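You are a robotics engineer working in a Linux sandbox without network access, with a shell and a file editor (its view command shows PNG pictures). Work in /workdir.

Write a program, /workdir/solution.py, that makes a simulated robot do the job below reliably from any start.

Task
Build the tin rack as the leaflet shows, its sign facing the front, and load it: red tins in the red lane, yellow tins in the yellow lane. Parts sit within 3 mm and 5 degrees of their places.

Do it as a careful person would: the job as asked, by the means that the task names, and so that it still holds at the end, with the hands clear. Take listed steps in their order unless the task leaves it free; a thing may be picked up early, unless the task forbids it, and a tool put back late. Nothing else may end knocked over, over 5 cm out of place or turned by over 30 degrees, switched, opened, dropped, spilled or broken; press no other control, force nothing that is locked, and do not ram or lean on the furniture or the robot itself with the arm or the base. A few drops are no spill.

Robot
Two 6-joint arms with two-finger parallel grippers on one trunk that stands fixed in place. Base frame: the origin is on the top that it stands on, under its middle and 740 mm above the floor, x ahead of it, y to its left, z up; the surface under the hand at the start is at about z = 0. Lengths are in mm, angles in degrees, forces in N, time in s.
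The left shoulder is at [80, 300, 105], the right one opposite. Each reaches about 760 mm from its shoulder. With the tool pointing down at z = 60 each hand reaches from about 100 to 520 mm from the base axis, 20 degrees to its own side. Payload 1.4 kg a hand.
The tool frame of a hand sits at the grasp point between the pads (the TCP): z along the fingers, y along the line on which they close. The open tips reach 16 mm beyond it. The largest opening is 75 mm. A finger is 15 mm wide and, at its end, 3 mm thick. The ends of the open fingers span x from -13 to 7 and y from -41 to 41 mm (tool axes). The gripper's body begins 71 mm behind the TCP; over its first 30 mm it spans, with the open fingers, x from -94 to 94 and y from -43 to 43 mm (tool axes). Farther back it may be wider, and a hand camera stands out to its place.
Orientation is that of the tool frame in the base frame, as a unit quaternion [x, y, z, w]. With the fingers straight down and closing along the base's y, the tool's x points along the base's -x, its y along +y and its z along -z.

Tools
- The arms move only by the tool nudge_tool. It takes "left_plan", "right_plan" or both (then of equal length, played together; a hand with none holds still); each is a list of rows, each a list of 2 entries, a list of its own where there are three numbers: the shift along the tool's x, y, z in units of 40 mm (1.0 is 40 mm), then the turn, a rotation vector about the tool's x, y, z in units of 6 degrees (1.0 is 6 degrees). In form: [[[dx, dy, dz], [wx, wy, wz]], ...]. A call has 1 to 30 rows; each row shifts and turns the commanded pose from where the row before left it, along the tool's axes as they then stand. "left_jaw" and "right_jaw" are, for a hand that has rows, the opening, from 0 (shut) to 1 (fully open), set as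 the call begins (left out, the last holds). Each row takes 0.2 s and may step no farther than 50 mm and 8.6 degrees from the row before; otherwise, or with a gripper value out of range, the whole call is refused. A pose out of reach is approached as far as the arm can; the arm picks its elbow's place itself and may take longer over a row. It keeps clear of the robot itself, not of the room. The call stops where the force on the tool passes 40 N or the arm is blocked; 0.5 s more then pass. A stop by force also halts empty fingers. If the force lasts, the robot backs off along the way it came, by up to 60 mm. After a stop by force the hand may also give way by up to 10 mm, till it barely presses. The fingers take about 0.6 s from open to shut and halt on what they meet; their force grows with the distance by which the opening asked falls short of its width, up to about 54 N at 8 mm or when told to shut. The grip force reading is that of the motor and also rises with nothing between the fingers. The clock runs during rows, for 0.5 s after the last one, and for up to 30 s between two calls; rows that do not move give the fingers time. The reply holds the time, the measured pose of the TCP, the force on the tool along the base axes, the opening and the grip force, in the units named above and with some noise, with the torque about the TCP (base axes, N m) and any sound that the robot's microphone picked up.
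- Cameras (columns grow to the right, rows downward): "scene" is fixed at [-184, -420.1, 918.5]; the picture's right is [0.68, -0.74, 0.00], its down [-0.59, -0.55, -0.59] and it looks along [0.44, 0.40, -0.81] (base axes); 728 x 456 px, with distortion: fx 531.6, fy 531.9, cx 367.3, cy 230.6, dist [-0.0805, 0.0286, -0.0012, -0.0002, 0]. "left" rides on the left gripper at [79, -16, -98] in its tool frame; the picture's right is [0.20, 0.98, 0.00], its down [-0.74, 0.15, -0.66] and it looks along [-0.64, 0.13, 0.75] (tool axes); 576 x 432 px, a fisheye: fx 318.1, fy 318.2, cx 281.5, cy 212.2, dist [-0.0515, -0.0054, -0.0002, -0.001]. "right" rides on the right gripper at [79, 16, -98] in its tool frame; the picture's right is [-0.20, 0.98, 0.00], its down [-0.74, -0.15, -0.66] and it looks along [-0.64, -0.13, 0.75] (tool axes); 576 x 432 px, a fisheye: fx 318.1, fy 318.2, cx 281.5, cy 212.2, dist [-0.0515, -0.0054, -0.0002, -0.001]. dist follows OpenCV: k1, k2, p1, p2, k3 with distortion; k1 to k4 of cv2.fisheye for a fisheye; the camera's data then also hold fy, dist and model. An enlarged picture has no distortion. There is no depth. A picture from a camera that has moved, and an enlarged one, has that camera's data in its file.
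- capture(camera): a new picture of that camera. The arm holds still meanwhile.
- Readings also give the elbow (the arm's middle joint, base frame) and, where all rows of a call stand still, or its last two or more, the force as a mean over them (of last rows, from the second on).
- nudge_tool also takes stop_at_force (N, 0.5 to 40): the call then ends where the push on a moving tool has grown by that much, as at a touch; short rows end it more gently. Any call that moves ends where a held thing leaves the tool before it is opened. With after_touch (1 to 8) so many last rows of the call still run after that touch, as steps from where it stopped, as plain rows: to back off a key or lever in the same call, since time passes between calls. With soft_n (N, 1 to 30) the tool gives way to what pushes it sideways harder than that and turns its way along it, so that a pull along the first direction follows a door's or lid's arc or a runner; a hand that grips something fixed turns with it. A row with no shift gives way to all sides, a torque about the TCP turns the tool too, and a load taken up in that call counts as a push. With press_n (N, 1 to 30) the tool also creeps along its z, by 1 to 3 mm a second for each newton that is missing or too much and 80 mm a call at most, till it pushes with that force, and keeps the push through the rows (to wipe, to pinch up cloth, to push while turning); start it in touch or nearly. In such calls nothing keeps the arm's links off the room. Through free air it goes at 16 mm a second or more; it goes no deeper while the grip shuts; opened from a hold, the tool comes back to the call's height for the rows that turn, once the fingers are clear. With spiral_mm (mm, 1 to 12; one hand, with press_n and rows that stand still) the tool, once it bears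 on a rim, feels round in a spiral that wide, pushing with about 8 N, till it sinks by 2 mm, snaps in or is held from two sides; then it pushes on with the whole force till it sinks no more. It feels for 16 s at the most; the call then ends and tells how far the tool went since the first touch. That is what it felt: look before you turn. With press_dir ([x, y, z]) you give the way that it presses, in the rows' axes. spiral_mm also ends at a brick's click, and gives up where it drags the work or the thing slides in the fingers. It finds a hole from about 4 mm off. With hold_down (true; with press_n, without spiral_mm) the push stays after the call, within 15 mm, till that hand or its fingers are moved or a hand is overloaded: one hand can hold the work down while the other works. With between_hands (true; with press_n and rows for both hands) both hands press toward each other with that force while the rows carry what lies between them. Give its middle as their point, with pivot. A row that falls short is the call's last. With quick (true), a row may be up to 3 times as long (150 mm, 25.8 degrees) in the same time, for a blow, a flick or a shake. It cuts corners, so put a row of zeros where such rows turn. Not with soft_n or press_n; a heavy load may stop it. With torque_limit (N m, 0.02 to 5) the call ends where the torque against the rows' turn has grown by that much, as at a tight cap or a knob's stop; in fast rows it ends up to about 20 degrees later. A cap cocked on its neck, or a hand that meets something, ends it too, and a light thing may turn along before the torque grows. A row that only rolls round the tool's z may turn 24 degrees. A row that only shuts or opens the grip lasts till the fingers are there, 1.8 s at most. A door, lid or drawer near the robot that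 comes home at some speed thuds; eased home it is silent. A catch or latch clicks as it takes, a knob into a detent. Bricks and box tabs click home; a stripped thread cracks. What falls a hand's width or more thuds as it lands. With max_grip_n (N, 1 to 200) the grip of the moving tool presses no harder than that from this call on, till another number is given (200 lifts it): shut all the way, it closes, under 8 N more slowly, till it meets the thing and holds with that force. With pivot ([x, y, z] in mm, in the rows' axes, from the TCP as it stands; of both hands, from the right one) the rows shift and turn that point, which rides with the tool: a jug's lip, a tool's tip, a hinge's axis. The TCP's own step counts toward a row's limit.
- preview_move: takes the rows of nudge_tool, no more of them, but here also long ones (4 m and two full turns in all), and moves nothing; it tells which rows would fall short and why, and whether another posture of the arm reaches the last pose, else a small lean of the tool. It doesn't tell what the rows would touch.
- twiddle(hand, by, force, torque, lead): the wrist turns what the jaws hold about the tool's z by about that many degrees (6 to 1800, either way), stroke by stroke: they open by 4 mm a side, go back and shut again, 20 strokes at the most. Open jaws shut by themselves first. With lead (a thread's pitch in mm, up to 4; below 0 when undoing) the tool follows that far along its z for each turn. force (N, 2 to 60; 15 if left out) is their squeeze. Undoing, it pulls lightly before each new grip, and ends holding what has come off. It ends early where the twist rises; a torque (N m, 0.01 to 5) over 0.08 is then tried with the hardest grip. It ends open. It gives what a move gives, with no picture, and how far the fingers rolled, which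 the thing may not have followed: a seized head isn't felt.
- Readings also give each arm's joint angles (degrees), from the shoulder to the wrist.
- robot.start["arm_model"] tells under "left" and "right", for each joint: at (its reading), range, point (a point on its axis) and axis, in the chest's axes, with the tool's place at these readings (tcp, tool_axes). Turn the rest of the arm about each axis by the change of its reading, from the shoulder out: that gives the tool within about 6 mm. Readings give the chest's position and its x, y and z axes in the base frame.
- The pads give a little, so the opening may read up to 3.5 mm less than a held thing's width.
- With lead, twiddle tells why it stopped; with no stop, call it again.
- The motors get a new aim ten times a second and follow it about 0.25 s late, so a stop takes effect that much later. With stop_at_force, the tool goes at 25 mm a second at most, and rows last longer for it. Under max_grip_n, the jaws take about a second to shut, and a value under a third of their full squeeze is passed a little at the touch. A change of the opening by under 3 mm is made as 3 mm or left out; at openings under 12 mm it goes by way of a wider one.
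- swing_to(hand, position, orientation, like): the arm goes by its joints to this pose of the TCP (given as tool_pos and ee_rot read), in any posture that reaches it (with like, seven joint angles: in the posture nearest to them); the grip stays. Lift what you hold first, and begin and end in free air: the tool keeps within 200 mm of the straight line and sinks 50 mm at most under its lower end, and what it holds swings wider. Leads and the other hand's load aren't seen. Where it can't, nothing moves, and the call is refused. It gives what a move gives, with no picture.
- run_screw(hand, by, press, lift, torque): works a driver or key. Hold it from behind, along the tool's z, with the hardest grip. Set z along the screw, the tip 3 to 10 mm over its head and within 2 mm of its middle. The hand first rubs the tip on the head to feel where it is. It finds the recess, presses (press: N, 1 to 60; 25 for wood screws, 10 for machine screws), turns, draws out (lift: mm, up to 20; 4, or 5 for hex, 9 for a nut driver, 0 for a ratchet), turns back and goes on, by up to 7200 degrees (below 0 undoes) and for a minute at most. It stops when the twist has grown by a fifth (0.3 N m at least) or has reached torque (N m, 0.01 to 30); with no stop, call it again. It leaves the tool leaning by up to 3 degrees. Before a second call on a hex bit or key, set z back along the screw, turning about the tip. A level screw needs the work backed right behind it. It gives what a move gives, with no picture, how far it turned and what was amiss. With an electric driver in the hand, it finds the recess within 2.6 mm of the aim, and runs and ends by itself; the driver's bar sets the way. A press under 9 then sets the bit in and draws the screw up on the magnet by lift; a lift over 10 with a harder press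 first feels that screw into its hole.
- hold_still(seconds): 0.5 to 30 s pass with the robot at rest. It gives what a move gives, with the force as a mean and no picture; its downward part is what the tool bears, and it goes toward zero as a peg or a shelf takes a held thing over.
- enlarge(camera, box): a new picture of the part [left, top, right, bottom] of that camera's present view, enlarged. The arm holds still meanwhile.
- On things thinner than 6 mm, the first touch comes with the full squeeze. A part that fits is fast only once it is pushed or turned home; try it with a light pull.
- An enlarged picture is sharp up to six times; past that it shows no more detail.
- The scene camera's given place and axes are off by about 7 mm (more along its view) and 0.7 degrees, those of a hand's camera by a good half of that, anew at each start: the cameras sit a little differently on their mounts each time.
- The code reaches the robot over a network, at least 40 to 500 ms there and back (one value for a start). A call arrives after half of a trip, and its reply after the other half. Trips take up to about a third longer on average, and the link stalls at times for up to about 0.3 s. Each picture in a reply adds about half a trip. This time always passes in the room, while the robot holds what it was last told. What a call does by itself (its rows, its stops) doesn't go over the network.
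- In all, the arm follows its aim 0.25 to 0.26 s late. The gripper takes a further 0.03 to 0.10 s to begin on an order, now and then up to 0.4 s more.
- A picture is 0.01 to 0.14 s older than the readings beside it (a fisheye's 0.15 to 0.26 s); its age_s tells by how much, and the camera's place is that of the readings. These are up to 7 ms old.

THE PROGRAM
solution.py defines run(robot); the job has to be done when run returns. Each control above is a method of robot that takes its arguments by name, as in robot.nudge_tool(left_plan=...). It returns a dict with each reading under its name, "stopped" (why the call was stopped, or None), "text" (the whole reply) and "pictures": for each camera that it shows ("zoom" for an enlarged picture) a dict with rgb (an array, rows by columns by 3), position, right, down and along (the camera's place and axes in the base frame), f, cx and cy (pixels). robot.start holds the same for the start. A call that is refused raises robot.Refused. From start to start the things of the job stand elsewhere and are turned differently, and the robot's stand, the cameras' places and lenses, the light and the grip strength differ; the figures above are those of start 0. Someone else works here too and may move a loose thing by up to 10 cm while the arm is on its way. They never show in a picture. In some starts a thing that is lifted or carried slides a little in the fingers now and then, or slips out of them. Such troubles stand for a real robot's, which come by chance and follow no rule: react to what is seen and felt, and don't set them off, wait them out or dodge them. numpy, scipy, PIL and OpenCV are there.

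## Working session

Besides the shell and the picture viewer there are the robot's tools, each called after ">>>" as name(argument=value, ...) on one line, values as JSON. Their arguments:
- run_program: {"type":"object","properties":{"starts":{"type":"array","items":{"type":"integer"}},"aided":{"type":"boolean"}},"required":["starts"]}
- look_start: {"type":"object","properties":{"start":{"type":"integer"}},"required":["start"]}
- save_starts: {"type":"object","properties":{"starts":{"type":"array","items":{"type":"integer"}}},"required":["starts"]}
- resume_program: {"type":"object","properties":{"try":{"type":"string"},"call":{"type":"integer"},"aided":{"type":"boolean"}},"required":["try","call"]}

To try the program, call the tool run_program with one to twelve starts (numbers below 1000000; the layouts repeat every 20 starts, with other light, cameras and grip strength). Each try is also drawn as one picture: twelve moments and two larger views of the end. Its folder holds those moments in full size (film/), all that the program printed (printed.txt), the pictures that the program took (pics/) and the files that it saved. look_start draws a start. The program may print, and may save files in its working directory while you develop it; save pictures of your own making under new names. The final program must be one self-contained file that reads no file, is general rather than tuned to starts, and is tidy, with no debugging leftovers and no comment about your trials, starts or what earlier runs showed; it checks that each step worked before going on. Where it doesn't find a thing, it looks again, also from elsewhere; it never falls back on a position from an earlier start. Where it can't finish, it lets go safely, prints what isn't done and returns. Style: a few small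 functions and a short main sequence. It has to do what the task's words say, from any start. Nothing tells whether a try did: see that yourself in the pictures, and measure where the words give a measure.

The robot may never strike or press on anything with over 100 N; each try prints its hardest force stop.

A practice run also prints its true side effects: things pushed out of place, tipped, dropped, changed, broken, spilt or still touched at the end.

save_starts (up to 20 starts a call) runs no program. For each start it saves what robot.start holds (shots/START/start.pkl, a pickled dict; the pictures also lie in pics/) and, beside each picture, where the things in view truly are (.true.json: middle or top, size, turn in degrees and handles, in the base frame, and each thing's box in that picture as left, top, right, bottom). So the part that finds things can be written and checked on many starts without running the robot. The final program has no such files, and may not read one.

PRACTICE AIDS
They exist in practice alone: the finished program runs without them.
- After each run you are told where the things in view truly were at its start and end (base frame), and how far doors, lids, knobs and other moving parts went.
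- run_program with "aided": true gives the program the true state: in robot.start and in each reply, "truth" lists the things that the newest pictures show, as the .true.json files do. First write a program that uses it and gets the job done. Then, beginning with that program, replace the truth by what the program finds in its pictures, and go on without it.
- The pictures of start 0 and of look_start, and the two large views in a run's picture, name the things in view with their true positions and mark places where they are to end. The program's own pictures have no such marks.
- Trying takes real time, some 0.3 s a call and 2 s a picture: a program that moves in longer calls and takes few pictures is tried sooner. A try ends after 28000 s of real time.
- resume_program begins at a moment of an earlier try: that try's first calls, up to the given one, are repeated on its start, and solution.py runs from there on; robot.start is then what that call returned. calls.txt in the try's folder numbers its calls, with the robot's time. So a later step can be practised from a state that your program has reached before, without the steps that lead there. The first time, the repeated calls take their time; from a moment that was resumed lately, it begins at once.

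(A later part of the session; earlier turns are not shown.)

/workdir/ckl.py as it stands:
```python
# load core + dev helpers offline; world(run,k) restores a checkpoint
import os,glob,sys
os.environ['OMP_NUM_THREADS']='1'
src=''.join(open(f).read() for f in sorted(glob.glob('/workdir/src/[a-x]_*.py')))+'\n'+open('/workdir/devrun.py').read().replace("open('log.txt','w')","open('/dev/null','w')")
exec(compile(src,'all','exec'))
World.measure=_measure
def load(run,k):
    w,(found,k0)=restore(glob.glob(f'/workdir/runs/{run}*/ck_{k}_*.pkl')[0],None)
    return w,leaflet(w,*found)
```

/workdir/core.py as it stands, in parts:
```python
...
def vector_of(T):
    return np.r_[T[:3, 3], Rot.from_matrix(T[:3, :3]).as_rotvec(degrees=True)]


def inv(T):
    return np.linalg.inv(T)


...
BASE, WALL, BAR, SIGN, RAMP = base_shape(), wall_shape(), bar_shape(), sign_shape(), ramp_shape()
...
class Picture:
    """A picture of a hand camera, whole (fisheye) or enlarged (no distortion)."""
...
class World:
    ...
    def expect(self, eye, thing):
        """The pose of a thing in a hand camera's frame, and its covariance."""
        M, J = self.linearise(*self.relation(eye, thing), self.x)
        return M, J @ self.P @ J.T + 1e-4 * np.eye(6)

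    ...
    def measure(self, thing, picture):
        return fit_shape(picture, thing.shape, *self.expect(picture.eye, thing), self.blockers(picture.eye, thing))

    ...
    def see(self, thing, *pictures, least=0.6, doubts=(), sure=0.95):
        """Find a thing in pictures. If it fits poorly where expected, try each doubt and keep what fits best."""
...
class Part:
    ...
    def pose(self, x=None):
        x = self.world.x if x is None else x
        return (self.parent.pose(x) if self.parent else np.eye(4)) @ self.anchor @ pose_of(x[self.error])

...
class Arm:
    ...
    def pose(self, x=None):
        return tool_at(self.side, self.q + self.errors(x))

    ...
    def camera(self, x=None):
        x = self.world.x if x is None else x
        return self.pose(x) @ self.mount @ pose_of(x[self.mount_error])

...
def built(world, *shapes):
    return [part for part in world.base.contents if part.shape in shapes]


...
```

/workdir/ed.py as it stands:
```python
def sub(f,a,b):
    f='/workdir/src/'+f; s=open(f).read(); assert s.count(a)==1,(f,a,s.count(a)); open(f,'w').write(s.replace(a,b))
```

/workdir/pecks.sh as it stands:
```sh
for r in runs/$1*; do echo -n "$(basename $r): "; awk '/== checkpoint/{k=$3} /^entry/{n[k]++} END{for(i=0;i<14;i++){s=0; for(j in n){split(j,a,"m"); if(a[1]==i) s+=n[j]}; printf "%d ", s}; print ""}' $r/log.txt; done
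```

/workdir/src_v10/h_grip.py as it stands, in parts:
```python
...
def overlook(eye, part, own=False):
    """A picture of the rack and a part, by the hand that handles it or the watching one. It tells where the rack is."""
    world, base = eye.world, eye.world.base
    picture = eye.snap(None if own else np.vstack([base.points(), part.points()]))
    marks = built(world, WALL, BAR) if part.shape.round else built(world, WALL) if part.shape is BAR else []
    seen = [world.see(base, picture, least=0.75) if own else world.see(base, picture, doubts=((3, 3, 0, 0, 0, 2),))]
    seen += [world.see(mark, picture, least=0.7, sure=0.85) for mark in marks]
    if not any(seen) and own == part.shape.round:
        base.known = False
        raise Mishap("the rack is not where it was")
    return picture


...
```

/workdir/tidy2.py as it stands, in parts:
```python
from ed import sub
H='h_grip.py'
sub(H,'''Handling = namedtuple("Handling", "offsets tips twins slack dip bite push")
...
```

```bash
cd /workdir && grep -H "rack is not where" runs/0[3-5]*/printed.txt | sed 's/runs\///; s/\/printed.txt//' | cut -c1-100; cat > t39.py <<'E'
exec(open('ckl.py').read())
for run,k,o in (('051_start125','7m1',210),('051_start128','7m1',177),('051_start128','7m2',187)):
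    w,steps=load(run,k)
    m=pickle.load(open(f'runs/{run}/m{o:03d}_0.pkl','rb'))
    pic=Picture(m['pic'],w.right); w.base.known=True
    b0=inv(w.right.camera())@w.base.pose()
    for mark in built(w,WALL,BAR):
        g,cov=w.expect(w.right,mark); f=w.measure(mark,pic)
        print(run,k,mark.shape.name,round(f.share,2),round(f.support,2),f.count,vector_of(inv(g)@f.pose),w.see(mark,pic,least=0.7,sure=0.85))
    print(' base moved in camera',vector_of(inv(b0)@inv(w.right.camera())@w.base.pose()))
E
python3 t39.py
```

```text
031_start44:  step 8 call 336 the rack is not where it was
031_start44:  step 8 call 350 the rack is not where it was
036_start53:  step 4 call 309 the rack is not where it was
036_start54:  step 8 call 462 the rack is not where it was
038_start56:  step 8 call 391 the rack is not where it was
039_start65:  step 7 call 340 the rack is not where it was
039_start69:  step 11 call 528 the rack is not where it was
039_start69:  step 11 call 544 the rack is not where it was
051_start125:  step 7 call 390 the rack is not where it was
051_start128:  step 7 call 350 the rack is not where it was
051_start128:  step 7 call 371 the rack is not where it was
051_start125 7m1 cross bar 0.9 0.46 131 [ 0.23  0.98  0.14  0.05 -0.02  0.21] True
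051_start125 7m1 cross bar 0.95 0.67 84 [-0.38  0.13 -0.64 -0.06  0.01  0.03] True
051_start125 7m1 wall 0.96 0.93 48 [ 0.08 -0.04 -0.08  0.58  0.01 -0.03] True
051_start125 7m1 wall 0.99 0.95 160 [-0.19  0.01  0.03  0.41  0.03 -0.01] True
051_start125 7m1 wall 0.98 0.93 178 [-0.15  0.06 -0.03  0.06  0.02 -0.08] True
 base moved in camera [-0.37  0.86 -0.29 -0.07  0.01  0.14]
051_start128 7m1 cross bar 0.84 0.58 101 [ 3.24  0.09  1.26  0.14 -0.72 -0.14] True
051_start128 7m1 cross bar 0.92 0.74 109 [-0.43  0.08 -1.46 -0.12 -0.06  0.05] True
051_start128 7m1 wall 1.0 1.0 10 [ 0.04 -0.08 -0.01  0.05 -0.   -0.02] False
051_start128 7m1 wall 0.74 0.19 125 [-0.01  0.02  0.05 -0.12 -0.01  0.01] False
051_start128 7m1 wall 0.97 0.78 178 [-0.38  0.06 -0.01 -0.33 -0.06 -0.03] True
 base moved in camera [-0.11 -0.2  -0.54 -0.07 -0.03  0.01]
051_start128 7m2 cross bar 0.84 0.55 104 [ 2.27  1.28 -0.01  0.1  -0.54 -0.22] True
051_start128 7m2 cross bar 0.92 0.34 73 [-0.23 -0.11 -1.03 -0.07 -0.14  0.01] True
051_start128 7m2 wall 1.0 1.0 21 [-0.57  0.49  0.29 -0.36 -0.02  0.09] True
051_start128 7m2 wall 0.9 0.2 131 [-0.37  0.45  0.12 -0.3  -0.02  0.08] True
051_start128 7m2 wall 0.94 0.71 160 [-0.68  0.31  0.08  0.01 -0.03 -0.01] True
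 base moved in camera [-0.2  -0.31 -0.39 -0.01 -0.03  0.05]
```

```bash
cd /workdir && python3 - <<'E'
from ed import sub
sub('h_grip.py','''    marks = built(world, WALL, BAR) if part.shape.round else built(world, WALL) if part.shape is BAR else []
    seen = [world.see(base, picture, least=0.75) if own else world.see(base, picture, doubts=((3, 3, 0, 0, 0, 2),))]
    seen += [world.see(mark, picture, least=0.7, sure=0.85) for mark in marks]
''','''    doubts = [] if own or part.shape is SIGN else [(3, 3, 0, 0, 0, 2)]
    seen = [world.see(base, picture, least=0.75 if own else 0.6, doubts=doubts)]
    if part.shape.round or part.shape is BAR or not (own or seen[0]):
        marks = built(world, WALL, BAR) if part.shape.round else built(world, WALL)
        seen += [world.see(mark, picture, least=0.7, sure=0.85) for mark in marks if mark is not part]
''')
E
python3 build.py devrun.py && cat cfg.txt
```

```text
{}
```

>>> run_program(starts=[147,171,155,139,140,141,142,143,144,145,146,148])

```text
start 147: the program ran to its end; ended at 956 s after 594 calls; force stops 0; side effects: none; picture: runs/052_start147/film.png
truly, at the start (base frame, mm): tin rack base middle [339.0, 28.0, 11.0], turned 104.0 degrees; lane wall middle [307.0, 433.0, 51.0], turned -91.0 degrees; lane wall middle [307.0, 387.0, 51.0], turned -91.0 degrees; lane wall middle [306.0, 341.0, 51.0], turned -91.0 degrees; cross bar middle [305.0, 295.0, 27.0], turned -1.0 degrees; cross bar middle [304.0, 249.0, 27.0], turned -1.0 degrees; lane ramp middle [381.0, -493.0, 16.0], turned 59.0 degrees; lane ramp middle [348.0, -356.0, 25.0], turned 97.0 degrees; tomato paste tin middle [257.0, -157.0, 36.0], turned -89.0 degrees; tomato paste tin middle [345.0, -157.0, 36.0],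 turned -90.0 degrees; tomato paste tin middle [433.0, -157.0, 36.0], turned -90.0 degrees; chilli paste tin middle [257.0, -257.0, 36.0], turned -89.0 degrees; chilli paste tin middle [345.0, -257.0, 36.0], turned -89.0 degrees; chilli paste tin middle [433.0, -257.0, 36.0], turned -90.0 degrees; rack sign middle [303.0, 203.0, 27.0], turned -1.0 degrees; tin board middle [345.0, -270.0, 9.0], turned -90.0 degrees
truly, at the end (base frame, mm): tin rack base middle [305.0, 46.0, 11.0], turned -90.0 degrees; lane wall middle [314.0, -34.0, 54.0], turned -90.0 degrees; lane wall middle [314.0, 46.0, 54.0], turned -90.0 degrees; lane wall middle [314.0, 126.0, 54.0], turned -90.0 degrees; cross bar middle [406.0, 47.0, 85.0], turned -90.0 degrees; cross bar middle [222.0, 46.0, 61.0], turned -90.0 degrees; lane ramp middle [311.0, 6.0, 31.0], turned -90.0 degrees; lane ramp middle [311.0, 86.0, 31.0], turned -90.0 degrees; tomato paste tin middle [356.0, 87.0, 70.0], turned 0.0 degrees; tomato paste tin middle [304.0, 87.0, 65.0], turned 0.0 degrees; tomato paste tin middle [251.0, 86.0, 59.0], turned 0.0 degrees; chilli paste tin middle [357.0, 8.0, 70.0], turned 0.0 degrees; chilli paste tin middle [304.0, 7.0, 65.0], turned 0.0 degrees; chilli paste tin middle [251.0, 7.0, 59.0], turned 0.0 degrees; rack sign middle [193.0, 46.0, 29.0], turned -90.0 degrees; tin board middle [345.0, -270.0, 9.0], turned -90.0 degrees
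done, real 2021

start 171: the program ran to its end; ended at 1017 s after 590 calls; force stops 0; side effects: none; picture: runs/052_start171/film.png
truly, at the start (base frame, mm): tin rack base middle [366.0, 44.0, 11.0], turned 91.0 degrees; lane wall middle [299.0, 431.0, 51.0], turned -91.0 degrees; lane wall middle [299.0, 385.0, 51.0], turned -91.0 degrees; lane wall middle [298.0, 339.0, 51.0], turned -91.0 degrees; cross bar middle [298.0, 293.0, 27.0], turned -1.0 degrees; cross bar middle [297.0, 247.0, 27.0], turned -1.0 degrees; lane ramp middle [157.0, -111.0, 16.0], turned -13.0 degrees; lane ramp middle [324.0, -382.0, 25.0], turned -83.0 degrees; tomato paste tin middle [254.0, -194.0, 36.0], turned -92.0 degrees; tomato paste tin middle [342.0, -198.0, 36.0], turned -92.0 degrees; tomato paste tin middle [430.0, -201.0, 36.0], turned -92.0 degrees; chilli paste tin middle [250.0, -294.0, 36.0], turned -92.0 degrees; chilli paste tin middle [338.0, -298.0, 36.0], turned -92.0 degrees; chilli paste tin middle [426.0, -301.0, 36.0], turned -92.0 degrees; rack sign middle [296.0, 201.0, 27.0], turned -1.0 degrees; tin board middle [337.0, -311.0, 9.0], turned -92.0 degrees
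truly, at the end (base frame, mm): tin rack base middle [325.0, 1.0, 11.0], turned -89.0 degrees; lane wall middle [336.0, -79.0, 54.0], turned -89.0 degrees; lane wall middle [335.0, 1.0, 54.0], turned -89.0 degrees; lane wall middle [334.0, 81.0, 54.0], turned -89.0 degrees; cross bar middle [427.0, 2.0, 85.0], turned -89.0 degrees; cross bar middle [242.0, 0.0, 61.0], turned -89.0 degrees; lane ramp middle [332.0, -39.0, 31.0], turned -89.0 degrees; lane ramp middle [331.0, 41.0, 31.0], turned -89.0 degrees; tomato paste tin middle [377.0, 43.0, 70.0], turned 1.0 degrees; tomato paste tin middle [324.0, 40.0, 65.0], turned 1.0 degrees; tomato paste tin middle [271.0, 39.0, 59.0], turned 1.0 degrees; chilli paste tin middle [378.0, -36.0, 70.0], turned 1.0 degrees; chilli paste tin middle [325.0, -38.0, 65.0], turned 1.0 degrees; chilli paste tin middle [272.0, -38.0, 59.0], turned 1.0 degrees; rack sign middle [213.0, 0.0, 29.0], turned -89.0 degrees; tin board middle [337.0, -311.0, 9.0], turned -92.0 degrees
  step 5 call 262 the arm fell short of its aim
done, real 2135

start 155: the program ran to its end; ended at 961 s after 660 calls; force stops 0; side effects: none; picture: runs/052_start155/film.png
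truly, at the start (base frame, mm): tin rack base middle [295.0, 28.0, 11.0], turned 5.0 degrees; lane wall middle [345.0, 425.0, 51.0], turned -90.0 degrees; lane wall middle [345.0, 379.0, 51.0], turned -90.0 degrees; lane wall middle [345.0, 333.0, 51.0], turned -90.0 degrees; cross bar middle [345.0, 287.0, 27.0], turned 0.0 degrees; cross bar middle [345.0, 241.0, 27.0], turned 0.0 degrees; lane ramp middle [345.0, -338.0, 25.0], turned -90.0 degrees; lane ramp middle [469.0, -447.0, 23.0], turned -30.0 degrees; tomato paste tin middle [257.0, -157.0, 36.0], turned -105.0 degrees; tomato paste tin middle [345.0, -157.0, 36.0], turned -106.0 degrees; tomato paste tin middle [433.0, -157.0, 36.0], turned -106.0 degrees; chilli paste tin middle [257.0, -257.0, 36.0], turned -105.0 degrees; chilli paste tin middle [345.0, -257.0, 36.0], turned -105.0 degrees; chilli paste tin middle [433.0, -257.0, 36.0], turned -106.0 degrees; rack sign middle [345.0, 195.0, 27.0], turned 0.0 degrees; plywood parts board middle [345.0, 310.0, 15.0], turned -90.0 degrees
truly, at the end (base frame, mm): tin rack base middle [303.0, 44.0, 11.0], turned -90.0 degrees; lane wall middle [313.0, -36.0, 54.0], turned -90.0 degrees; lane wall middle [313.0, 44.0, 54.0], turned -90.0 degrees; lane wall middle [312.0, 124.0, 54.0], turned -90.0 degrees; cross bar middle [405.0, 45.0, 85.0], turned -90.0 degrees; cross bar middle [220.0, 43.0, 61.0], turned -90.0 degrees; lane ramp middle [310.0, 84.0, 31.0], turned -90.0 degrees; lane ramp middle [310.0, 4.0, 31.0], turned -90.0 degrees; tomato paste tin middle [355.0, 86.0, 70.0], turned 0.0 degrees; tomato paste tin middle [302.0, 86.0, 65.0], turned 0.0 degrees; tomato paste tin middle [250.0, 84.0, 59.0], turned 0.0 degrees; chilli paste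 tin middle [356.0, 6.0, 70.0], turned 0.0 degrees; chilli paste tin middle [303.0, 5.0, 65.0], turned 0.0 degrees; chilli paste tin middle [250.0, 5.0, 59.0], turned 0.0 degrees; rack sign middle [191.0, 44.0, 29.0], turned -90.0 degrees; plywood parts board middle [345.0, 310.0, 15.0], turned -90.0 degrees
  step 7 call 430 the sign doesn't go in
done, real 2068

start 139: the program ran to its end; ended at 1043 s after 670 calls; force stops 0; side effects: none; picture: runs/052_start139/film.png
truly, at the start (base frame, mm): tin rack base middle [330.0, 139.0, 11.0], turned -89.0 degrees; lane wall middle [307.0, 524.0, 51.0], turned -95.0 degrees; lane wall middle [303.0, 478.0, 51.0], turned -95.0 degrees; lane wall middle [299.0, 432.0, 51.0], turned -95.0 degrees; cross bar middle [296.0, 386.0, 27.0], turned -5.0 degrees; cross bar middle [292.0, 340.0, 27.0], turned -5.0 degrees; lane ramp middle [322.0, -233.0, 25.0], turned -97.0 degrees; lane ramp middle [386.0, -351.0, 23.0], turned 40.0 degrees; tomato paste tin middle [256.0, -43.0, 36.0], turned -104.0 degrees; tomato paste tin middle [343.0, -53.0, 36.0], turned -104.0 degrees; tomato paste tin middle [431.0, -63.0, 36.0], turned -104.0 degrees; chilli paste tin middle [244.0, -142.0, 36.0], turned -104.0 degrees; chilli paste tin middle [332.0, -152.0, 36.0], turned -103.0 degrees; chilli paste tin middle [419.0, -163.0, 36.0], turned -104.0 degrees; rack sign middle [288.0, 295.0, 27.0], turned -5.0 degrees; tin board middle [330.0, -165.0, 9.0], turned -97.0 degrees
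truly, at the end (base frame, mm): tin rack base middle [330.0, 139.0, 11.0], turned -89.0 degrees; lane wall middle [341.0, 59.0, 54.0], turned -89.0 degrees; lane wall middle [340.0, 139.0, 54.0], turned -89.0 degrees; lane wall middle [339.0, 219.0, 54.0], turned -89.0 degrees; cross bar middle [432.0, 140.0, 85.0], turned -89.0 degrees; cross bar middle [248.0, 138.0, 61.0], turned -89.0 degrees; lane ramp middle [336.0, 179.0, 31.0], turned -90.0 degrees; lane ramp middle [337.0, 99.0, 31.0], turned -90.0 degrees; tomato paste tin middle [382.0, 179.0, 70.0], turned 1.0 degrees; tomato paste tin middle [329.0, 178.0, 65.0], turned 1.0 degrees; tomato paste tin middle [277.0, 180.0, 59.0], turned 1.0 degrees; chilli paste tin middle [383.0, 101.0, 70.0], turned 1.0 degrees; chilli paste tin middle [330.0, 101.0, 65.0], turned 1.0 degrees; chilli paste tin middle [278.0, 100.0, 59.0], turned 1.0 degrees; rack sign middle [220.0, 139.0, 29.0], turned -89.0 degrees; tin board middle [331.0, -165.0, 9.0], turned -97.0 degrees
  step 1 call 263 the ramp doesn't go in
done, real 2231

start 140: the program ran to its end; ended at 839 s after 594 calls; force stops 0; side effects: none; picture: runs/052_start140/film.png
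truly, at the start (base frame, mm): tin rack base middle [318.0, 66.0, 11.0], turned -94.0 degrees; lane wall middle [310.0, 468.0, 51.0], turned -99.0 degrees; lane wall middle [303.0, 423.0, 51.0], turned -99.0 degrees; lane wall middle [296.0, 377.0, 51.0], turned -99.0 degrees; cross bar middle [289.0, 332.0, 27.0], turned -9.0 degrees; cross bar middle [282.0, 286.0, 27.0], turned -9.0 degrees; lane ramp middle [279.0, -310.0, 25.0], turned 80.0 degrees; lane ramp middle [317.0, -409.0, 25.0], turned 47.0 degrees; tomato paste tin middle [255.0, -119.0, 36.0], turned -101.0 degrees; tomato paste tin middle [341.0, -137.0, 36.0], turned -101.0 degrees; tomato paste tin middle [428.0, -155.0, 36.0], turned -101.0 degrees; chilli paste tin middle [235.0, -217.0, 36.0], turned -101.0 degrees; chilli paste tin middle [321.0, -235.0, 36.0], turned -101.0 degrees; chilli paste tin middle [407.0, -253.0, 36.0], turned -101.0 degrees; rack sign middle [275.0, 241.0, 27.0], turned -9.0 degrees; tin board middle [318.0, -248.0, 9.0], turned -102.0 degrees
truly, at the end (base frame, mm): tin rack base middle [318.0, 66.0, 11.0], turned -94.0 degrees; lane wall middle [323.0, -15.0, 54.0], turned -94.0 degrees; lane wall middle [328.0, 66.0, 54.0], turned -94.0 degrees; lane wall middle [333.0, 145.0, 54.0], turned -94.0 degrees; cross bar middle [420.0, 59.0, 85.0], turned 86.0 degrees; cross bar middle [236.0, 72.0, 61.0], turned -94.0 degrees; lane ramp middle [322.0, 25.0, 31.0], turned -94.0 degrees; lane ramp middle [328.0, 105.0, 31.0], turned -94.0 degrees; tomato paste tin middle [373.0, 103.0, 70.0], turned -4.0 degrees; tomato paste tin middle [321.0, 106.0, 65.0], turned -4.0 degrees; tomato paste tin middle [268.0, 110.0, 59.0], turned -4.0 degrees; chilli paste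 tin middle [368.0, 24.0, 70.0], turned -4.0 degrees; chilli paste tin middle [315.0, 28.0, 65.0], turned -4.0 degrees; chilli paste tin middle [263.0, 32.0, 59.0], turned -4.0 degrees; rack sign middle [208.0, 73.0, 29.0], turned -94.0 degrees; tin board middle [318.0, -248.0, 9.0], turned -102.0 degrees
  step 7 call 343 the sign is not where it was
done, real 2062

start 141: the program ran to its end; ended at 758 s after 545 calls; force stops 0; side effects: none; picture: runs/052_start141/film.png
truly, at the start (base frame, mm): tin rack base middle [353.0, 121.0, 11.0], turned -81.0 degrees; lane wall middle [332.0, 523.0, 51.0], turned -96.0 degrees; lane wall middle [327.0, 477.0, 51.0], turned -96.0 degrees; lane wall middle [322.0, 432.0, 51.0], turned -96.0 degrees; cross bar middle [318.0, 386.0, 27.0], turned -6.0 degrees; cross bar middle [313.0, 340.0, 27.0], turned -6.0 degrees; lane ramp middle [341.0, -285.0, 25.0], turned -89.0 degrees; lane ramp middle [331.0, -379.0, 24.0], turned 126.0 degrees; tomato paste tin middle [251.0, -104.0, 36.0], turned -90.0 degrees; tomato paste tin middle [339.0, -104.0, 36.0], turned -90.0 degrees; tomato paste tin middle [427.0, -103.0, 36.0], turned -90.0 degrees; chilli paste tin middle [252.0, -204.0, 36.0], turned -90.0 degrees; chilli paste tin middle [340.0, -204.0, 36.0], turned -90.0 degrees; chilli paste tin middle [428.0, -203.0, 36.0], turned -91.0 degrees; rack sign middle [308.0, 294.0, 27.0], turned -6.0 degrees; tin board middle [340.0, -217.0, 9.0], turned -89.0 degrees
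truly, at the end (base frame, mm): tin rack base middle [353.0, 122.0, 11.0], turned -81.0 degrees; lane wall middle [375.0, 43.0, 54.0], turned -81.0 degrees; lane wall middle [362.0, 123.0, 54.0], turned -81.0 degrees; lane wall middle [349.0, 202.0, 54.0], turned -81.0 degrees; cross bar middle [453.0, 137.0, 85.0], turned -81.0 degrees; cross bar middle [271.0, 108.0, 61.0], turned -81.0 degrees; lane ramp middle [353.0, 162.0, 31.0], turned -81.0 degrees; lane ramp middle [366.0, 83.0, 31.0], turned -81.0 degrees; tomato paste tin middle [398.0, 167.0, 70.0], turned 9.0 degrees; tomato paste tin middle [346.0, 161.0, 65.0], turned 9.0 degrees; tomato paste tin middle [294.0, 150.0, 59.0], turned 9.0 degrees; chilli paste tin middle [411.0, 90.0, 70.0], turned 9.0 degrees; chilli paste tin middle [358.0, 83.0, 65.0], turned 9.0 degrees; chilli paste tin middle [306.0, 75.0, 59.0], turned 9.0 degrees; rack sign middle [242.0, 104.0, 29.0], turned -81.0 degrees; tin board middle [340.0, -217.0, 9.0], turned -89.0 degrees
done, real 1721

start 142: the program ran to its end; ended at 800 s after 492 calls; force stops 0; side effects: none; picture: runs/052_start142/film.png
truly, at the start (base frame, mm): tin rack base middle [304.0, 98.0, 11.0], turned -103.0 degrees; lane wall middle [350.0, 523.0, 51.0], turned -90.0 degrees; lane wall middle [349.0, 477.0, 51.0], turned -90.0 degrees; lane wall middle [349.0, 431.0, 51.0], turned -90.0 degrees; cross bar middle [349.0, 385.0, 27.0], turned 0.0 degrees; cross bar middle [348.0, 339.0, 27.0], turned 0.0 degrees; lane ramp middle [342.0, -280.0, 25.0], turned -92.0 degrees; lane ramp middle [356.0, -366.0, 25.0], turned -92.0 degrees; tomato paste tin middle [260.0, -97.0, 36.0], turned -96.0 degrees; tomato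 paste tin middle [348.0, -99.0, 36.0], turned -96.0 degrees; tomato paste tin middle [436.0, -102.0, 36.0], turned -96.0 degrees; chilli paste tin middle [257.0, -196.0, 36.0], turned -96.0 degrees; chilli paste tin middle [345.0, -199.0, 36.0], turned -96.0 degrees; chilli paste tin middle [433.0, -202.0, 36.0], turned -96.0 degrees; rack sign middle [348.0, 293.0, 27.0], turned 0.0 degrees; tin board middle [344.0, -212.0, 9.0], turned -92.0 degrees
truly, at the end (base frame, mm): tin rack base middle [304.0, 98.0, 11.0], turned -103.0 degrees; lane wall middle [296.0, 17.0, 54.0], turned -103.0 degrees; lane wall middle [314.0, 96.0, 54.0], turned -103.0 degrees; lane wall middle [331.0, 173.0, 54.0], turned -103.0 degrees; cross bar middle [404.0, 75.0, 85.0], turned 77.0 degrees; cross bar middle [223.0, 116.0, 61.0], turned -103.0 degrees; lane ramp middle [320.0, 135.0, 31.0], turned -103.0 degrees; lane ramp middle [302.0, 57.0, 31.0], turned -103.0 degrees; tomato paste tin middle [364.0, 124.0, 70.0], turned -13.0 degrees; tomato paste tin middle [312.0, 136.0, 65.0], turned -13.0 degrees; tomato paste tin middle [261.0, 147.0, 59.0], turned -13.0 degrees; chilli paste tin middle [347.0, 49.0, 70.0], turned -13.0 degrees; chilli paste tin middle [295.0, 60.0, 65.0], turned -13.0 degrees; chilli paste tin middle [244.0, 71.0, 59.0], turned -13.0 degrees; rack sign middle [196.0, 122.0, 29.0], turned -103.0 degrees; tin board middle [344.0, -212.0, 9.0], turned -92.0 degrees
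done, real 1695

start 143: the program ran to its end; ended at 876 s after 606 calls; force stops 0; side effects: none; picture: runs/052_start143/film.png
truly, at the start (base frame, mm): tin rack base middle [318.0, 132.0, 11.0], turned -85.0 degrees; lane wall middle [333.0, 517.0, 51.0], turned -88.0 degrees; lane wall middle [335.0, 471.0, 51.0], turned -88.0 degrees; lane wall middle [337.0, 425.0, 51.0], turned -88.0 degrees; cross bar middle [339.0, 379.0, 27.0], turned 2.0 degrees; cross bar middle [341.0, 333.0, 27.0], turned 2.0 degrees; lane ramp middle [556.0, -334.0, 16.0], turned 80.0 degrees; lane ramp middle [287.0, -364.0, 23.0], turned -10.0 degrees; tomato paste tin middle [239.0, -76.0, 36.0], turned -83.0 degrees; tomato paste tin middle [327.0, -73.0, 36.0], turned -83.0 degrees; tomato paste tin middle [415.0, -69.0, 36.0], turned -83.0 degrees; chilli paste tin middle [243.0, -176.0, 36.0], turned -83.0 degrees; chilli paste tin middle [331.0, -173.0, 36.0], turned -83.0 degrees; chilli paste tin middle [419.0, -169.0, 36.0], turned -83.0 degrees; rack sign middle [343.0, 287.0, 27.0], turned 2.0 degrees; plywood parts board middle [338.0, 402.0, 15.0], turned -88.0 degrees
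truly, at the end (base frame, mm): tin rack base middle [318.0, 132.0, 11.0], turned -85.0 degrees; lane wall middle [335.0, 53.0, 54.0], turned -85.0 degrees; lane wall middle [328.0, 133.0, 54.0], turned -85.0 degrees; lane wall middle [321.0, 212.0, 54.0], turned -85.0 degrees; cross bar middle [420.0, 141.0, 85.0], turned 95.0 degrees; cross bar middle [236.0, 124.0, 61.0], turned -85.0 degrees; lane ramp middle [328.0, 93.0, 31.0], turned -85.0 degrees; lane ramp middle [321.0, 173.0, 31.0], turned -85.0 degrees; tomato paste tin middle [366.0, 178.0, 70.0], turned 5.0 degrees; tomato paste tin middle [314.0, 170.0, 65.0], turned 5.0 degrees; tomato paste tin middle [262.0, 166.0, 59.0], turned 5.0 degrees; chilli paste tin middle [373.0, 99.0, 70.0], turned 5.0 degrees; chilli paste tin middle [321.0, 94.0, 65.0], turned 5.0 degrees; chilli paste tin middle [269.0, 89.0, 59.0], turned 5.0 degrees; rack sign middle [207.0, 122.0, 29.0], turned -85.0 degrees; tin board middle [332.0, -186.0, 9.0], turned -88.0 degrees
  step 1 call 155 the ramp has turned in the fingers
done, real 1956

start 144: the program ran to its end; ended at 1025 s after 575 calls; force stops 0; side effects: none; picture: runs/052_start144/film.png
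truly, at the start (base frame, mm): tin rack base middle [323.0, 27.0, 11.0], turned -91.0 degrees; lane wall middle [282.0, 420.0, 51.0], turned -86.0 degrees; lane wall middle [285.0, 374.0, 51.0], turned -86.0 degrees; lane wall middle [288.0, 328.0, 51.0], turned -86.0 degrees; cross bar middle [291.0, 282.0, 27.0], turned 4.0 degrees; cross bar middle [294.0, 236.0, 27.0], turned 4.0 degrees; lane ramp middle [310.0, -344.0, 25.0], turned -96.0 degrees; lane ramp middle [263.0, -445.0, 23.0], turned 128.0 degrees; tomato paste tin middle [241.0, -155.0, 36.0], turned -95.0 degrees; tomato paste tin middle [329.0, -164.0, 36.0], turned -95.0 degrees; tomato paste tin middle [416.0, -173.0, 36.0], turned -95.0 degrees; chilli paste tin middle [231.0, -254.0, 36.0], turned -95.0 degrees; chilli paste tin middle [319.0, -263.0, 36.0], turned -95.0 degrees; chilli paste tin middle [406.0, -272.0, 36.0], turned -96.0 degrees; rack sign middle [297.0, 190.0, 27.0], turned 4.0 degrees; tin board middle [317.0, -276.0, 9.0], turned -96.0 degrees
truly, at the end (base frame, mm): tin rack base middle [323.0, 27.0, 11.0], turned -91.0 degrees; lane wall middle [331.0, -53.0, 54.0], turned -91.0 degrees; lane wall middle [332.0, 27.0, 54.0], turned -90.0 degrees; lane wall middle [333.0, 107.0, 54.0], turned -91.0 degrees; cross bar middle [424.0, 26.0, 85.0], turned -91.0 degrees; cross bar middle [240.0, 28.0, 61.0], turned -91.0 degrees; lane ramp middle [330.0, 67.0, 31.0], turned -91.0 degrees; lane ramp middle [328.0, -13.0, 31.0], turned -91.0 degrees; tomato paste tin middle [375.0, 68.0, 70.0], turned -1.0 degrees; tomato paste tin middle [322.0, 68.0, 65.0], turned -1.0 degrees; tomato paste tin middle [270.0, 67.0, 59.0], turned -1.0 degrees; chilli paste tin middle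 [374.0, -11.0, 70.0], turned -1.0 degrees; chilli paste tin middle [321.0, -12.0, 65.0], turned -1.0 degrees; chilli paste tin middle [269.0, -11.0, 59.0], turned -1.0 degrees; rack sign middle [211.0, 29.0, 29.0], turned -91.0 degrees; tin board middle [318.0, -276.0, 9.0], turned -96.0 degrees
  step 10 call 453 the red tin has turned in the fingers
done, real 2152

start 145: the program ran to its end; ended at 955 s after 592 calls; force stops 0; side effects: none; picture: runs/052_start145/film.png
truly, at the start (base frame, mm): tin rack base middle [307.0, 81.0, 11.0], turned -84.0 degrees; lane wall middle [345.0, 475.0, 51.0], turned -90.0 degrees; lane wall middle [345.0, 429.0, 51.0], turned -90.0 degrees; lane wall middle [345.0, 383.0, 51.0], turned -90.0 degrees; cross bar middle [345.0, 337.0, 27.0], turned 0.0 degrees; cross bar middle [345.0, 291.0, 27.0], turned 0.0 degrees; lane ramp middle [291.0, -429.0, 16.0], turned 90.0 degrees; lane ramp middle [484.0, -329.0, 25.0], turned 115.0 degrees; tomato paste tin middle [257.0, -107.0, 36.0], turned -103.0 degrees; tomato paste tin middle [345.0, -107.0, 36.0], turned -103.0 degrees; tomato paste tin middle [433.0, -107.0, 36.0], turned -103.0 degrees; chilli paste tin middle [257.0, -207.0, 36.0], turned -103.0 degrees; chilli paste tin middle [345.0, -207.0, 36.0], turned -103.0 degrees; chilli paste tin middle [433.0, -207.0, 36.0], turned -103.0 degrees; rack sign middle [345.0, 245.0, 27.0], turned 0.0 degrees; plywood parts board middle [345.0, 360.0, 15.0], turned -90.0 degrees
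truly, at the end (base frame, mm): tin rack base middle [307.0, 81.0, 11.0], turned -84.0 degrees; lane wall middle [324.0, 2.0, 54.0], turned -84.0 degrees; lane wall middle [316.0, 83.0, 54.0], turned -84.0 degrees; lane wall middle [308.0, 162.0, 54.0], turned -84.0 degrees; cross bar middle [407.0, 92.0, 85.0], turned -84.0 degrees; cross bar middle [224.0, 72.0, 61.0], turned -84.0 degrees; lane ramp middle [309.0, 121.0, 31.0], turned -84.0 degrees; lane ramp middle [317.0, 42.0, 31.0], turned -84.0 degrees; tomato paste tin middle [354.0, 127.0, 70.0], turned 6.0 degrees; tomato paste tin middle [302.0, 120.0, 65.0], turned 6.0 degrees; tomato paste tin middle [249.0, 114.0, 59.0], turned 6.0 degrees; chilli paste tin middle [362.0, 49.0, 70.0], turned 6.0 degrees; chilli paste tin middle [310.0, 43.0, 65.0], turned 6.0 degrees; chilli paste tin middle [257.0, 37.0, 59.0], turned 6.0 degrees; rack sign middle [196.0, 69.0, 29.0], turned -84.0 degrees; plywood parts board middle [345.0, 360.0, 15.0], turned -90.0 degrees
done, real 2107

start 146: the program ran to its end; ended at 913 s after 502 calls; force stops 0; side effects: none; picture: runs/052_start146/film.png
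truly, at the start (base frame, mm): tin rack base middle [270.0, 90.0, 11.0], turned -97.0 degrees; lane wall middle [295.0, 475.0, 51.0], turned -90.0 degrees; lane wall middle [295.0, 429.0, 51.0], turned -90.0 degrees; lane wall middle [295.0, 383.0, 51.0], turned -90.0 degrees; cross bar middle [295.0, 337.0, 27.0], turned 0.0 degrees; cross bar middle [295.0, 291.0, 27.0], turned 0.0 degrees; lane ramp middle [280.0, -305.0, 25.0], turned -88.0 degrees; lane ramp middle [384.0, -416.0, 22.0], turned -41.0 degrees; tomato paste tin middle [187.0, -127.0, 36.0], turned -101.0 degrees; tomato paste tin middle [275.0, -124.0, 36.0], turned -101.0 degrees; tomato paste tin middle [363.0, -122.0, 36.0], turned -101.0 degrees; chilli paste tin middle [190.0, -227.0, 36.0], turned -101.0 degrees; chilli paste tin middle [278.0, -224.0, 36.0], turned -101.0 degrees; chilli paste tin middle [366.0, -222.0, 36.0], turned -102.0 degrees; rack sign middle [295.0, 245.0, 27.0], turned 0.0 degrees; plywood parts board middle [295.0, 360.0, 15.0], turned -90.0 degrees
truly, at the end (base frame, mm): tin rack base middle [270.0, 90.0, 11.0], turned -97.0 degrees; lane wall middle [269.0, 9.0, 54.0], turned -97.0 degrees; lane wall middle [279.0, 89.0, 54.0], turned -97.0 degrees; lane wall middle [290.0, 168.0, 54.0], turned -98.0 degrees; cross bar middle [371.0, 77.0, 85.0], turned -97.0 degrees; cross bar middle [188.0, 101.0, 61.0], turned -97.0 degrees; lane ramp middle [282.0, 128.0, 31.0], turned -98.0 degrees; lane ramp middle [271.0, 49.0, 31.0], turned -98.0 degrees; tomato paste tin middle [327.0, 125.0, 70.0], turned -8.0 degrees; tomato paste tin middle [275.0, 131.0, 65.0], turned -8.0 degrees; tomato paste tin middle [222.0, 136.0, 59.0], turned -7.0 degrees; chilli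 paste tin middle [317.0, 46.0, 70.0], turned -8.0 degrees; chilli paste tin middle [264.0, 52.0, 65.0], turned -8.0 degrees; chilli paste tin middle [212.0, 59.0, 59.0], turned -8.0 degrees; rack sign middle [159.0, 104.0, 29.0], turned -97.0 degrees; plywood parts board middle [295.0, 360.0, 15.0], turned -90.0 degrees
  step 10 call 381 the red tin has turned in the fingers
done, real 2018

start 148: the program ran to its end; ended at 912 s after 655 calls; force stops 0; side effects: none; picture: runs/052_start148/film.png
truly, at the start (base frame, mm): tin rack base middle [284.0, 118.0, 11.0], turned -84.0 degrees; lane wall middle [292.0, 523.0, 51.0], turned -88.0 degrees; lane wall middle [293.0, 477.0, 51.0], turned -88.0 degrees; lane wall middle [295.0, 431.0, 51.0], turned -88.0 degrees; cross bar middle [296.0, 385.0, 27.0], turned 2.0 degrees; cross bar middle [298.0, 339.0, 27.0], turned 2.0 degrees; lane ramp middle [551.0, -302.0, 16.0], turned 11.0 degrees; lane ramp middle [267.0, -355.0, 22.0], turned 47.0 degrees; tomato paste tin middle [188.0, -63.0, 36.0], turned -84.0 degrees; tomato paste tin middle [276.0, -60.0, 36.0], turned -85.0 degrees; tomato paste tin middle [364.0, -56.0, 36.0], turned -85.0 degrees; chilli paste tin middle [192.0, -163.0, 36.0], turned -84.0 degrees; chilli paste tin middle [280.0, -160.0, 36.0], turned -84.0 degrees; chilli paste tin middle [368.0, -156.0, 36.0], turned -85.0 degrees; rack sign middle [299.0, 293.0, 27.0], turned 2.0 degrees; plywood parts board middle [296.0, 408.0, 15.0], turned -88.0 degrees
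truly, at the end (base frame, mm): tin rack base middle [284.0, 118.0, 11.0], turned -84.0 degrees; lane wall middle [303.0, 38.0, 54.0], turned -84.0 degrees; lane wall middle [294.0, 118.0, 54.0], turned -84.0 degrees; lane wall middle [285.0, 198.0, 54.0], turned -84.0 degrees; cross bar middle [385.0, 127.0, 85.0], turned -84.0 degrees; cross bar middle [202.0, 109.0, 61.0], turned -84.0 degrees; lane ramp middle [294.0, 79.0, 31.0], turned -84.0 degrees; lane ramp middle [286.0, 158.0, 31.0], turned -84.0 degrees; tomato paste tin middle [332.0, 162.0, 70.0], turned 6.0 degrees; tomato paste tin middle [280.0, 156.0, 65.0], turned 6.0 degrees; tomato paste tin middle [227.0, 151.0, 59.0], turned 6.0 degrees; chilli paste tin middle [341.0, 82.0, 71.0], turned 6.0 degrees; chilli paste tin middle [288.0, 77.0, 65.0], turned 6.0 degrees; chilli paste tin middle [236.0, 72.0, 59.0], turned 6.0 degrees; rack sign middle [173.0, 107.0, 29.0], turned -84.0 degrees; plywood parts board middle [296.0, 408.0, 15.0], turned -88.0 degrees
done, real 2110
```

```bash
cd /workdir; bash pecks.sh 052; ls runs/052_start148 | grep -v "^o[0-9]\|^m[0-9]\|^ck_"; sed -n '/== checkpoint 7 /,/== checkpoint 8 /p' runs/052_start155/log.txt | grep "^entry\|^felt\|^seen\|MISHAP\|^grip\|^watch\|^change\|^home\|^doubt" | sed 's/  */ /g' | cut -c1-150
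```

```text
052_start139: 3 10 1 1 1 1 1 1 1 1 1 1 1 1 
052_start140: 1 1 1 1 1 1 1 2 1 1 1 1 1 1 
052_start141: 1 1 1 1 1 1 1 1 1 1 1 1 1 1 
052_start142: 1 1 1 1 1 1 1 1 1 1 1 1 1 1 
052_start143: 3 1 1 1 1 1 1 1 1 1 3 1 1 1 
052_start144: 1 1 1 1 3 1 1 1 1 1 1 1 1 1 
052_start145: 1 1 1 1 1 5 1 1 1 1 1 1 1 1 
052_start146: 1 1 1 1 1 1 1 1 1 1 1 1 1 1 
052_start147: 1 1 1 1 1 1 1 1 1 1 1 1 1 1 
052_start148: 1 1 1 1 1 5 2 2 1 1 1 1 1 1 
052_start155: 1 1 1 1 1 3 1 10 1 1 1 1 1 1 
052_start171: 1 1 1 1 1 1 1 5 1 1 1 1 1 1 
calls.txt
film
film.png
log.txt
pics
printed.txt
solution.py
home? True [-153.41 156.84 -2.74 0.11 -0. 90.15] 318.5 -3.0
grip sign 0.62 [-16. 0. 31.] [ 0. 0. -1.] [0. 1. 0.] [ 0. -111.85 11.5 0. 0. 0. ] left
watch 8.23 [ 36.47 -35.91 83.09 74.43 34.13 -48.87]
doubt (2.5, 0, 1.5, 0, 5, 0) left 0.59 against 0.64 True
doubt (2.5, 0, 1.5, 0, 5, 0) left 0.64 against 0.69 True
change 1.27
entry (0, 0) [ 4.89 0.43 12.18 -0.15 -4.89 -0.14] lean 0.0
felt [ 4.53 -0. 16.11 0.82 -4.72 -0.63] 21.9
doubt (2.5, 0, 1.5, 0, 5, 0) left 0.66 against 0.72 True
change 2.85
entry (1.5, 1.2) [ 6.75 1.06 11.58 0.1 -4.92 0.04] lean 0.0
felt [ 6.57 1.06 15.73 0.25 -4.76 -0.04] 21.5
doubt (2.5, 0, 1.5, 0, 5, 0) left 0.63 against 0.67 True
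change 1.32
entry (-1.5, -1.2) [ 2.95 -1.69 12.27 0.11 -4.99 0.08] lean 0.0
felt [ 3.15 -1.28 16.32 0.11 -5. -0. ] 22.4
doubt (2.5, 0, 1.5, 0, 5, 0) left 0.52 against 0.58 True
change 0.93
entry (1.5, -1.2) [ 7.06 -0.75 12.38 0.04 -5.11 -0.02] lean 0.0
felt [ 5.74 -1.49 15.38 0.19 -4.63 -0.26] 21.0
doubt (2.5, 0, 1.5, 0, 5, 0) right 0.58 against 0.7 True
doubt (2.5, 0, 1.5, 0, 5, 0) left 0.65 against 0.7 True
change 1.01
entry (-1.5, 1.2) [ 3.76 1.31 13.29 -0.06 -5.05 0.1 ] lean 0.0
felt [ 3.39 1.49 16.48 0.1 -4.88 0.27] 22.4
doubt (2.5, 0, 1.5, 0, 5, 0) left 0.63 against 0.68 True
change 1.23
entry (3.0, 2.4) [ 8.49 2.7 11.87 0.15 -5. 0.09] lean 0.0
felt [ 7.13 2.08 15.87 0.38 -4.6 -0.55] 21.5
doubt (2.5, 0, 1.5, 0, 5, 0) left 0.52 against 0.58 True
change 1.13
entry (-3.0, -2.4) [ 2.15 -2.48 11.45 -0.12 -4.88 0.14] lean 0.0
felt [ 1.47 -2.35 16.16 0.2 -4.88 -0.11] 22.1
doubt (2.5, 0, 1.5, 0, 5, 0) left 0.57 against 0.61 True
change 1.18
entry (3.0, -2.4) [ 8.28 -3. 13.24 -0.19 -5.06 -0.24] lean 0.0
felt [ 7.59 -2.52 16.36 0.29 -4.88 -0.24] 22.3
doubt (2.5, 0, 1.5, 0, 5, 0) left 0.65 against 0.69 True
change 1.41
entry (-3.0, 2.4) [ 2.04 1.82 11.76 -0.09 -4.84 -0.14] lean 0.0
felt [ 2.05 2.69 15.83 0.07 -4.67 -0.31] 21.5
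MISHAP the sign doesn't go in
home? True [ 1.08 2.73 45.11 0.15 -4.44 -0.47] 3.6 50.5
watch 8.77 [ 6.96 -17.31 106.08 81.71 40.72 -9.26]
change 2.74
entry (0, 0) [ 5.69 0.15 11.9 0.01 -5.1 0.09] lean 0.0
felt [ 0.28 -0.63 1.65 -0.29 -0.42 -0.23] 2.2
seen [ 1.16 0.05 1.63 -0.25 -0.29 -0.22] 2.0
home? True [-1.91 0.47 1.83 3.84 0.12 0.11] 2.8 2.1
```

```bash
cd /workdir && sed -n '/== checkpoint 1 /,/== checkpoint 2 /p' runs/052_start139/log.txt | grep "^entry\|^felt\|^seen\|MISHAP\|^grip\|^watch\|^change\|^home\|^doubt" | sed 's/  */ /g' | cut -c1-150
```

```text
home? True [ 49.13 -455.99 -6.82 2.83 -5.29 129.09] 566.8 -0.7
grip ramp 0.38 [12. 0. 24.5] [-0. 0. -1.] [0. 1. 0.] [60. 0. 21. 0. 0. 65.] right
watch 1.93 [ 31.77 -11.19 103.06 73.77 -39.29 -81.23]
home? True [ -5.5 -20. 5. -0. 0. -25. ] 54.3 5.0
grip ramp 0.75 [12. 0. 25.77] [ 0.26 0. -0.97] [0. 1. 0.] [40. 5.5 16. 0. 0. 90. ] right
watch 1.8 [ 31.72 -11.11 102.97 73.8 -39.27 -81.3 ]
change 2.99
entry (0, 0) [-1.04 -0.63 3.63 -0.07 0.15 0.41] lean 0.0
felt [ 2.1 0.63 4.05 0.53 -0.18 -0.69] 4.4
seen [ 2.46 0.69 5.48 0.57 -0.21 -0.66] 5.9
change 0.89
entry (1.5, 1.2) [ 1.36 1.94 5.48 -0.04 -0.08 0.07] lean 0.0
felt [ 1.84 0.76 3.46 0.16 -0.26 -0.13] 3.8
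seen [ 2.41 1.06 5.12 0.27 -0.35 -0.16] 5.7
change 0.85
entry (-1.5, -1.2) [-2.16 -1.48 5.16 -0.01 0.15 -0.03] lean 0.0
felt [-1.86 -2.05 3.44 0.16 -0.17 -0.24] 3.7
seen [-1.27 -1.89 5.47 0.37 -0.33 -0.22] 6.0
change 1.31
entry (1.5, -1.2) [ 1.07 -0.98 6.87 -0.03 -0.04 0.1 ] lean -0.0
felt [ 2.49 -0.82 3.88 0.3 -0.37 0.01] 4.4
seen [ 2.91 -0.52 5.26 0.34 -0.37 -0. ] 5.8
change 1.58
entry (-1.5, 1.2) [-0.77 1.04 7.24 -0. -0.18 -0.16] lean -0.0
felt [-0.94 2.01 3.67 0.56 -0.06 -0.21] 3.9
seen [ 0.16 2.26 5.23 0.72 0.12 -0.27] 5.6
change 0.91
entry (3.0, 2.4) [ 3.61 2.66 7.53 0.09 -0.11 0.15] lean 0.0
felt [3.99 1.71 4.04 0.08 0.02 0.04] 4.1
seen [ 4.42 2.16 5.57 0.17 -0.04 0.07] 5.7
change 1.12
entry (-3.0, -2.4) [-3.75 -2.55 4.89 -0.05 0.17 0.06] lean 0.0
felt [-1.73 -2.13 4.57 0.46 -0.18 -0.36] 4.9
seen [-1.17 -2.41 5.72 0.53 -0.22 -0.28] 6.2
change 0.67
entry (3.0, -2.4) [ 3.13 -2.2 4.58 -0.04 0.03 0.14] lean 0.0
felt [ 4.15 -1.72 4.24 0.3 -0.06 -0.24] 4.4
seen [ 4.71 -1.55 5.8 0.35 -0.08 -0.23] 6.0
change 0.43
entry (-3.0, 2.4) [-2.81 2.59 6.46 0.11 0.01 0.1 ] lean 0.0
felt [-1.8 3.39 3.5 0.56 -0.28 -0.09] 4.0
seen [-1.23 3.39 5.21 0.65 -0.15 -0.12] 5.6
MISHAP the ramp doesn't go in
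home? True [-1.61 1.91 36.13 0.54 0.03 -0.24] 2.8 36.3
watch 2.86 [ 13.12 -16.83 110.69 74.31 -33.01 -48.1 ]
change 0.85
entry (0, 0) [ 0.39 -0.45 6.47 -0.17 -0.2 0.21] lean -0.0
felt [-0.17 0.2 -0.23 0.42 -0.14 -0.47] 0.1
seen [ 0.21 0.03 -0.12 0.37 0.06 -0.38] 0.1
home? True [ 0.24 -0.2 -0.46 -0.31 -0.1 -0.37] 0.8 -0.2
home? True [ 0.24 -0.2 -0.46 -0.31 -0.1 -0.37] 0.8 -0.2
```

```bash
cd /workdir && sed -n '/== checkpoint 7 /,/== checkpoint 8 /p' runs/052_start155/log.txt | sed 's/ s \[.*//; s/  */ /g' | cut -c1-190 | sed -n '14,62p'
```

```text
#332 471s l 4 p [328.2 195.5 91.4] f [-2. -0. -3.] q [19 12 98 69 91 21] g 2.0 
#334 475s l 13 p [178.2 54.2 136.5] f [-2. 3. -2.] q [64 9 92 78 91 8] g 2.0 
 o173 r base 0.64/0.51/309 d [-2.27 -6.54 -2.27 -0.85 0.2 -0.03]
 o174 l base 0.86/0.73/258 d [-0.16 1.64 1.21 0.04 -0.16 0.06]
 o175 r sign 0.81/0.15/83 d [5.22 0.79 7.18 0.04 0.4 0.04]
 o176 l sign 0.93/0.85/68 d [-0.03 -0.53 -0.28 -0.3 0.2 -0.09]
#338 479s l 7 p [191.7 53. 86.6] f [ 1. -2. 1.] q [ 65 6 106 62 89 -22] g 2.0 
 o177 r base 0.70/0.55/246 d [ 0.01 -0.21 -0.52 -0.13 -0.01 -0.08]
 o178 l base 0.81/0.46/126 d [ 0.46 0.64 1.5 0.09 -0.18 0.04]
 o179 r sign 0.41/0.09/79 d [-0.05 -0.03 0.9 0.01 -0.27 0.03]
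 o180 l sign 0.96/0.71/68 d [-0.01 -0.11 0.24 -0.04 -0.11 -0.02]
 o181 r sign 0.47/0.20/80 d [ 0.1 0.06 -2.18 -0.07 2.77 -0.02]
 o182 l sign 0.96/0.71/68 d [-0.01 -0.12 0.28 -0.03 -0.13 -0.02]
 o183 r sign 0.41/0.09/79 d [-0.07 -0.04 0.78 0.03 -0.14 0.02]
doubt (2.5, 0, 1.5, 0, 5, 0) left 0.59 against 0.64 True
#341 483s l 5 p [192.5 54. 67.9] f [ 0. -1. 1.] q [ 65 7 110 58 90 -22] g 2.0 
hover 0.67 [-0.03 -0.01 -0.14 0.1 0.11 -0.12]
#342 485s l 5 p [192.5 54.2 66.8] f [ 1. -1. 1.] q [ 65 7 110 58 89 -22] g 2.0 
hover 0.57 [ 0.11 -0.08 0.17 -0.22 -0.12 -0.24]
 o184 r base 0.68/0.44/205 d [ 0.02 0.57 0.09 0. 0.01 -0.06]
 o185 l base 0.56/0.19/93 d [ 1.46 -1.02 0.52 -0.18 -0.3 0.08]
 o186 r sign 0.49/0.05/53 d [ 1.17 0.6 2.8 0.23 -0.66 0.01]
 o187 l sign 0.97/0.85/68 d [ 0.01 -0. 0.17 -0.04 -0.09 0.02]
 o188 r sign 0.65/0.25/78 d [-5.14 -2.28 -9.17 -0.74 6.76 0.02]
 o189 l sign 0.97/0.85/68 d [ 0.02 -0.01 0.21 -0.04 -0.11 0.02]
 o190 r sign 0.49/0.05/53 d [ 1.43 0.68 2.39 0.23 -0.52 0. ]
doubt (2.5, 0, 1.5, 0, 5, 0) left 0.64 against 0.69 True
change 1.27
#345 489s l 5 p [192.2 54. 67.5] f [0. 0. 1.] q [ 65 7 110 58 89 -22] g 2.0 
hover 0.83 [ 0.05 0.01 -0.19 0.13 0.01 0.31]
#346 490s l 5 p [192.6 54.6 67. ] f [1. 0. 1.] q [ 65 7 110 58 89 -22] g 2.0 
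hover 0.78 [ 0.16 0.12 -0.19 0.23 -0.11 -0.28]
entry (0, 0) [ 4.89 0.43 12.18 -0.15 -4.89 -0.14] lean 0.0
#347 492s l 5 p [192. 54.2 62.2] f [ 1. -2. 5.] q [ 65 7 111 57 89 -22] g 2.0 
lag 2.7 2.7 4.3
#348 493s l 2 p [192. 54.3 62.1] f [ 1. -2. 5.] q [ 65 7 111 57 90 -22] g 2.0 
lag 2.6 4.2 4.2
#349 494s l 2 p [191.9 54.4 61.9] f [-1. 0. 6.] q [ 65 7 111 57 90 -22] g 2.0 
lag 2.4 5.6 5.1
#350 495s l 2 p [192. 54.5 61.8] f [ 0. -1. 6.] q [ 65 7 111 57 90 -22] g 2.0 
lag 2.3 7.1 5.6
#351 496s l 2 p [191.8 54.3 61.4] f [ 0. -0. 8.] q [ 65 7 111 57 90 -22] g 2.0 
#352 498s l 5 p [191.8 54.8 61.4] f [ 1. -3. 10.] q [ 65 7 111 56 90 -22] g 2.0 
lag 9.3 9.3 9.7
felt [ 4.53 -0. 16.11 0.82 -4.72 -0.63] 21.9
#353 500s l 5 p [192.7 52.8 66.9] f [0. 0. 0.] q [ 65 7 110 58 90 -22] g 2.0 
hover 0.71 [-0.11 -0.3 0.27 -0.25 0.09 0.31]
#354 501s l 5 p [193. 52.9 65.3] f [ 2. -1. 1.] q [ 65 8 110 58 89 -23] g 2.0 
hover 1.05 [-0.06 0.29 0.01 -0. -0.04 -0.31]
```

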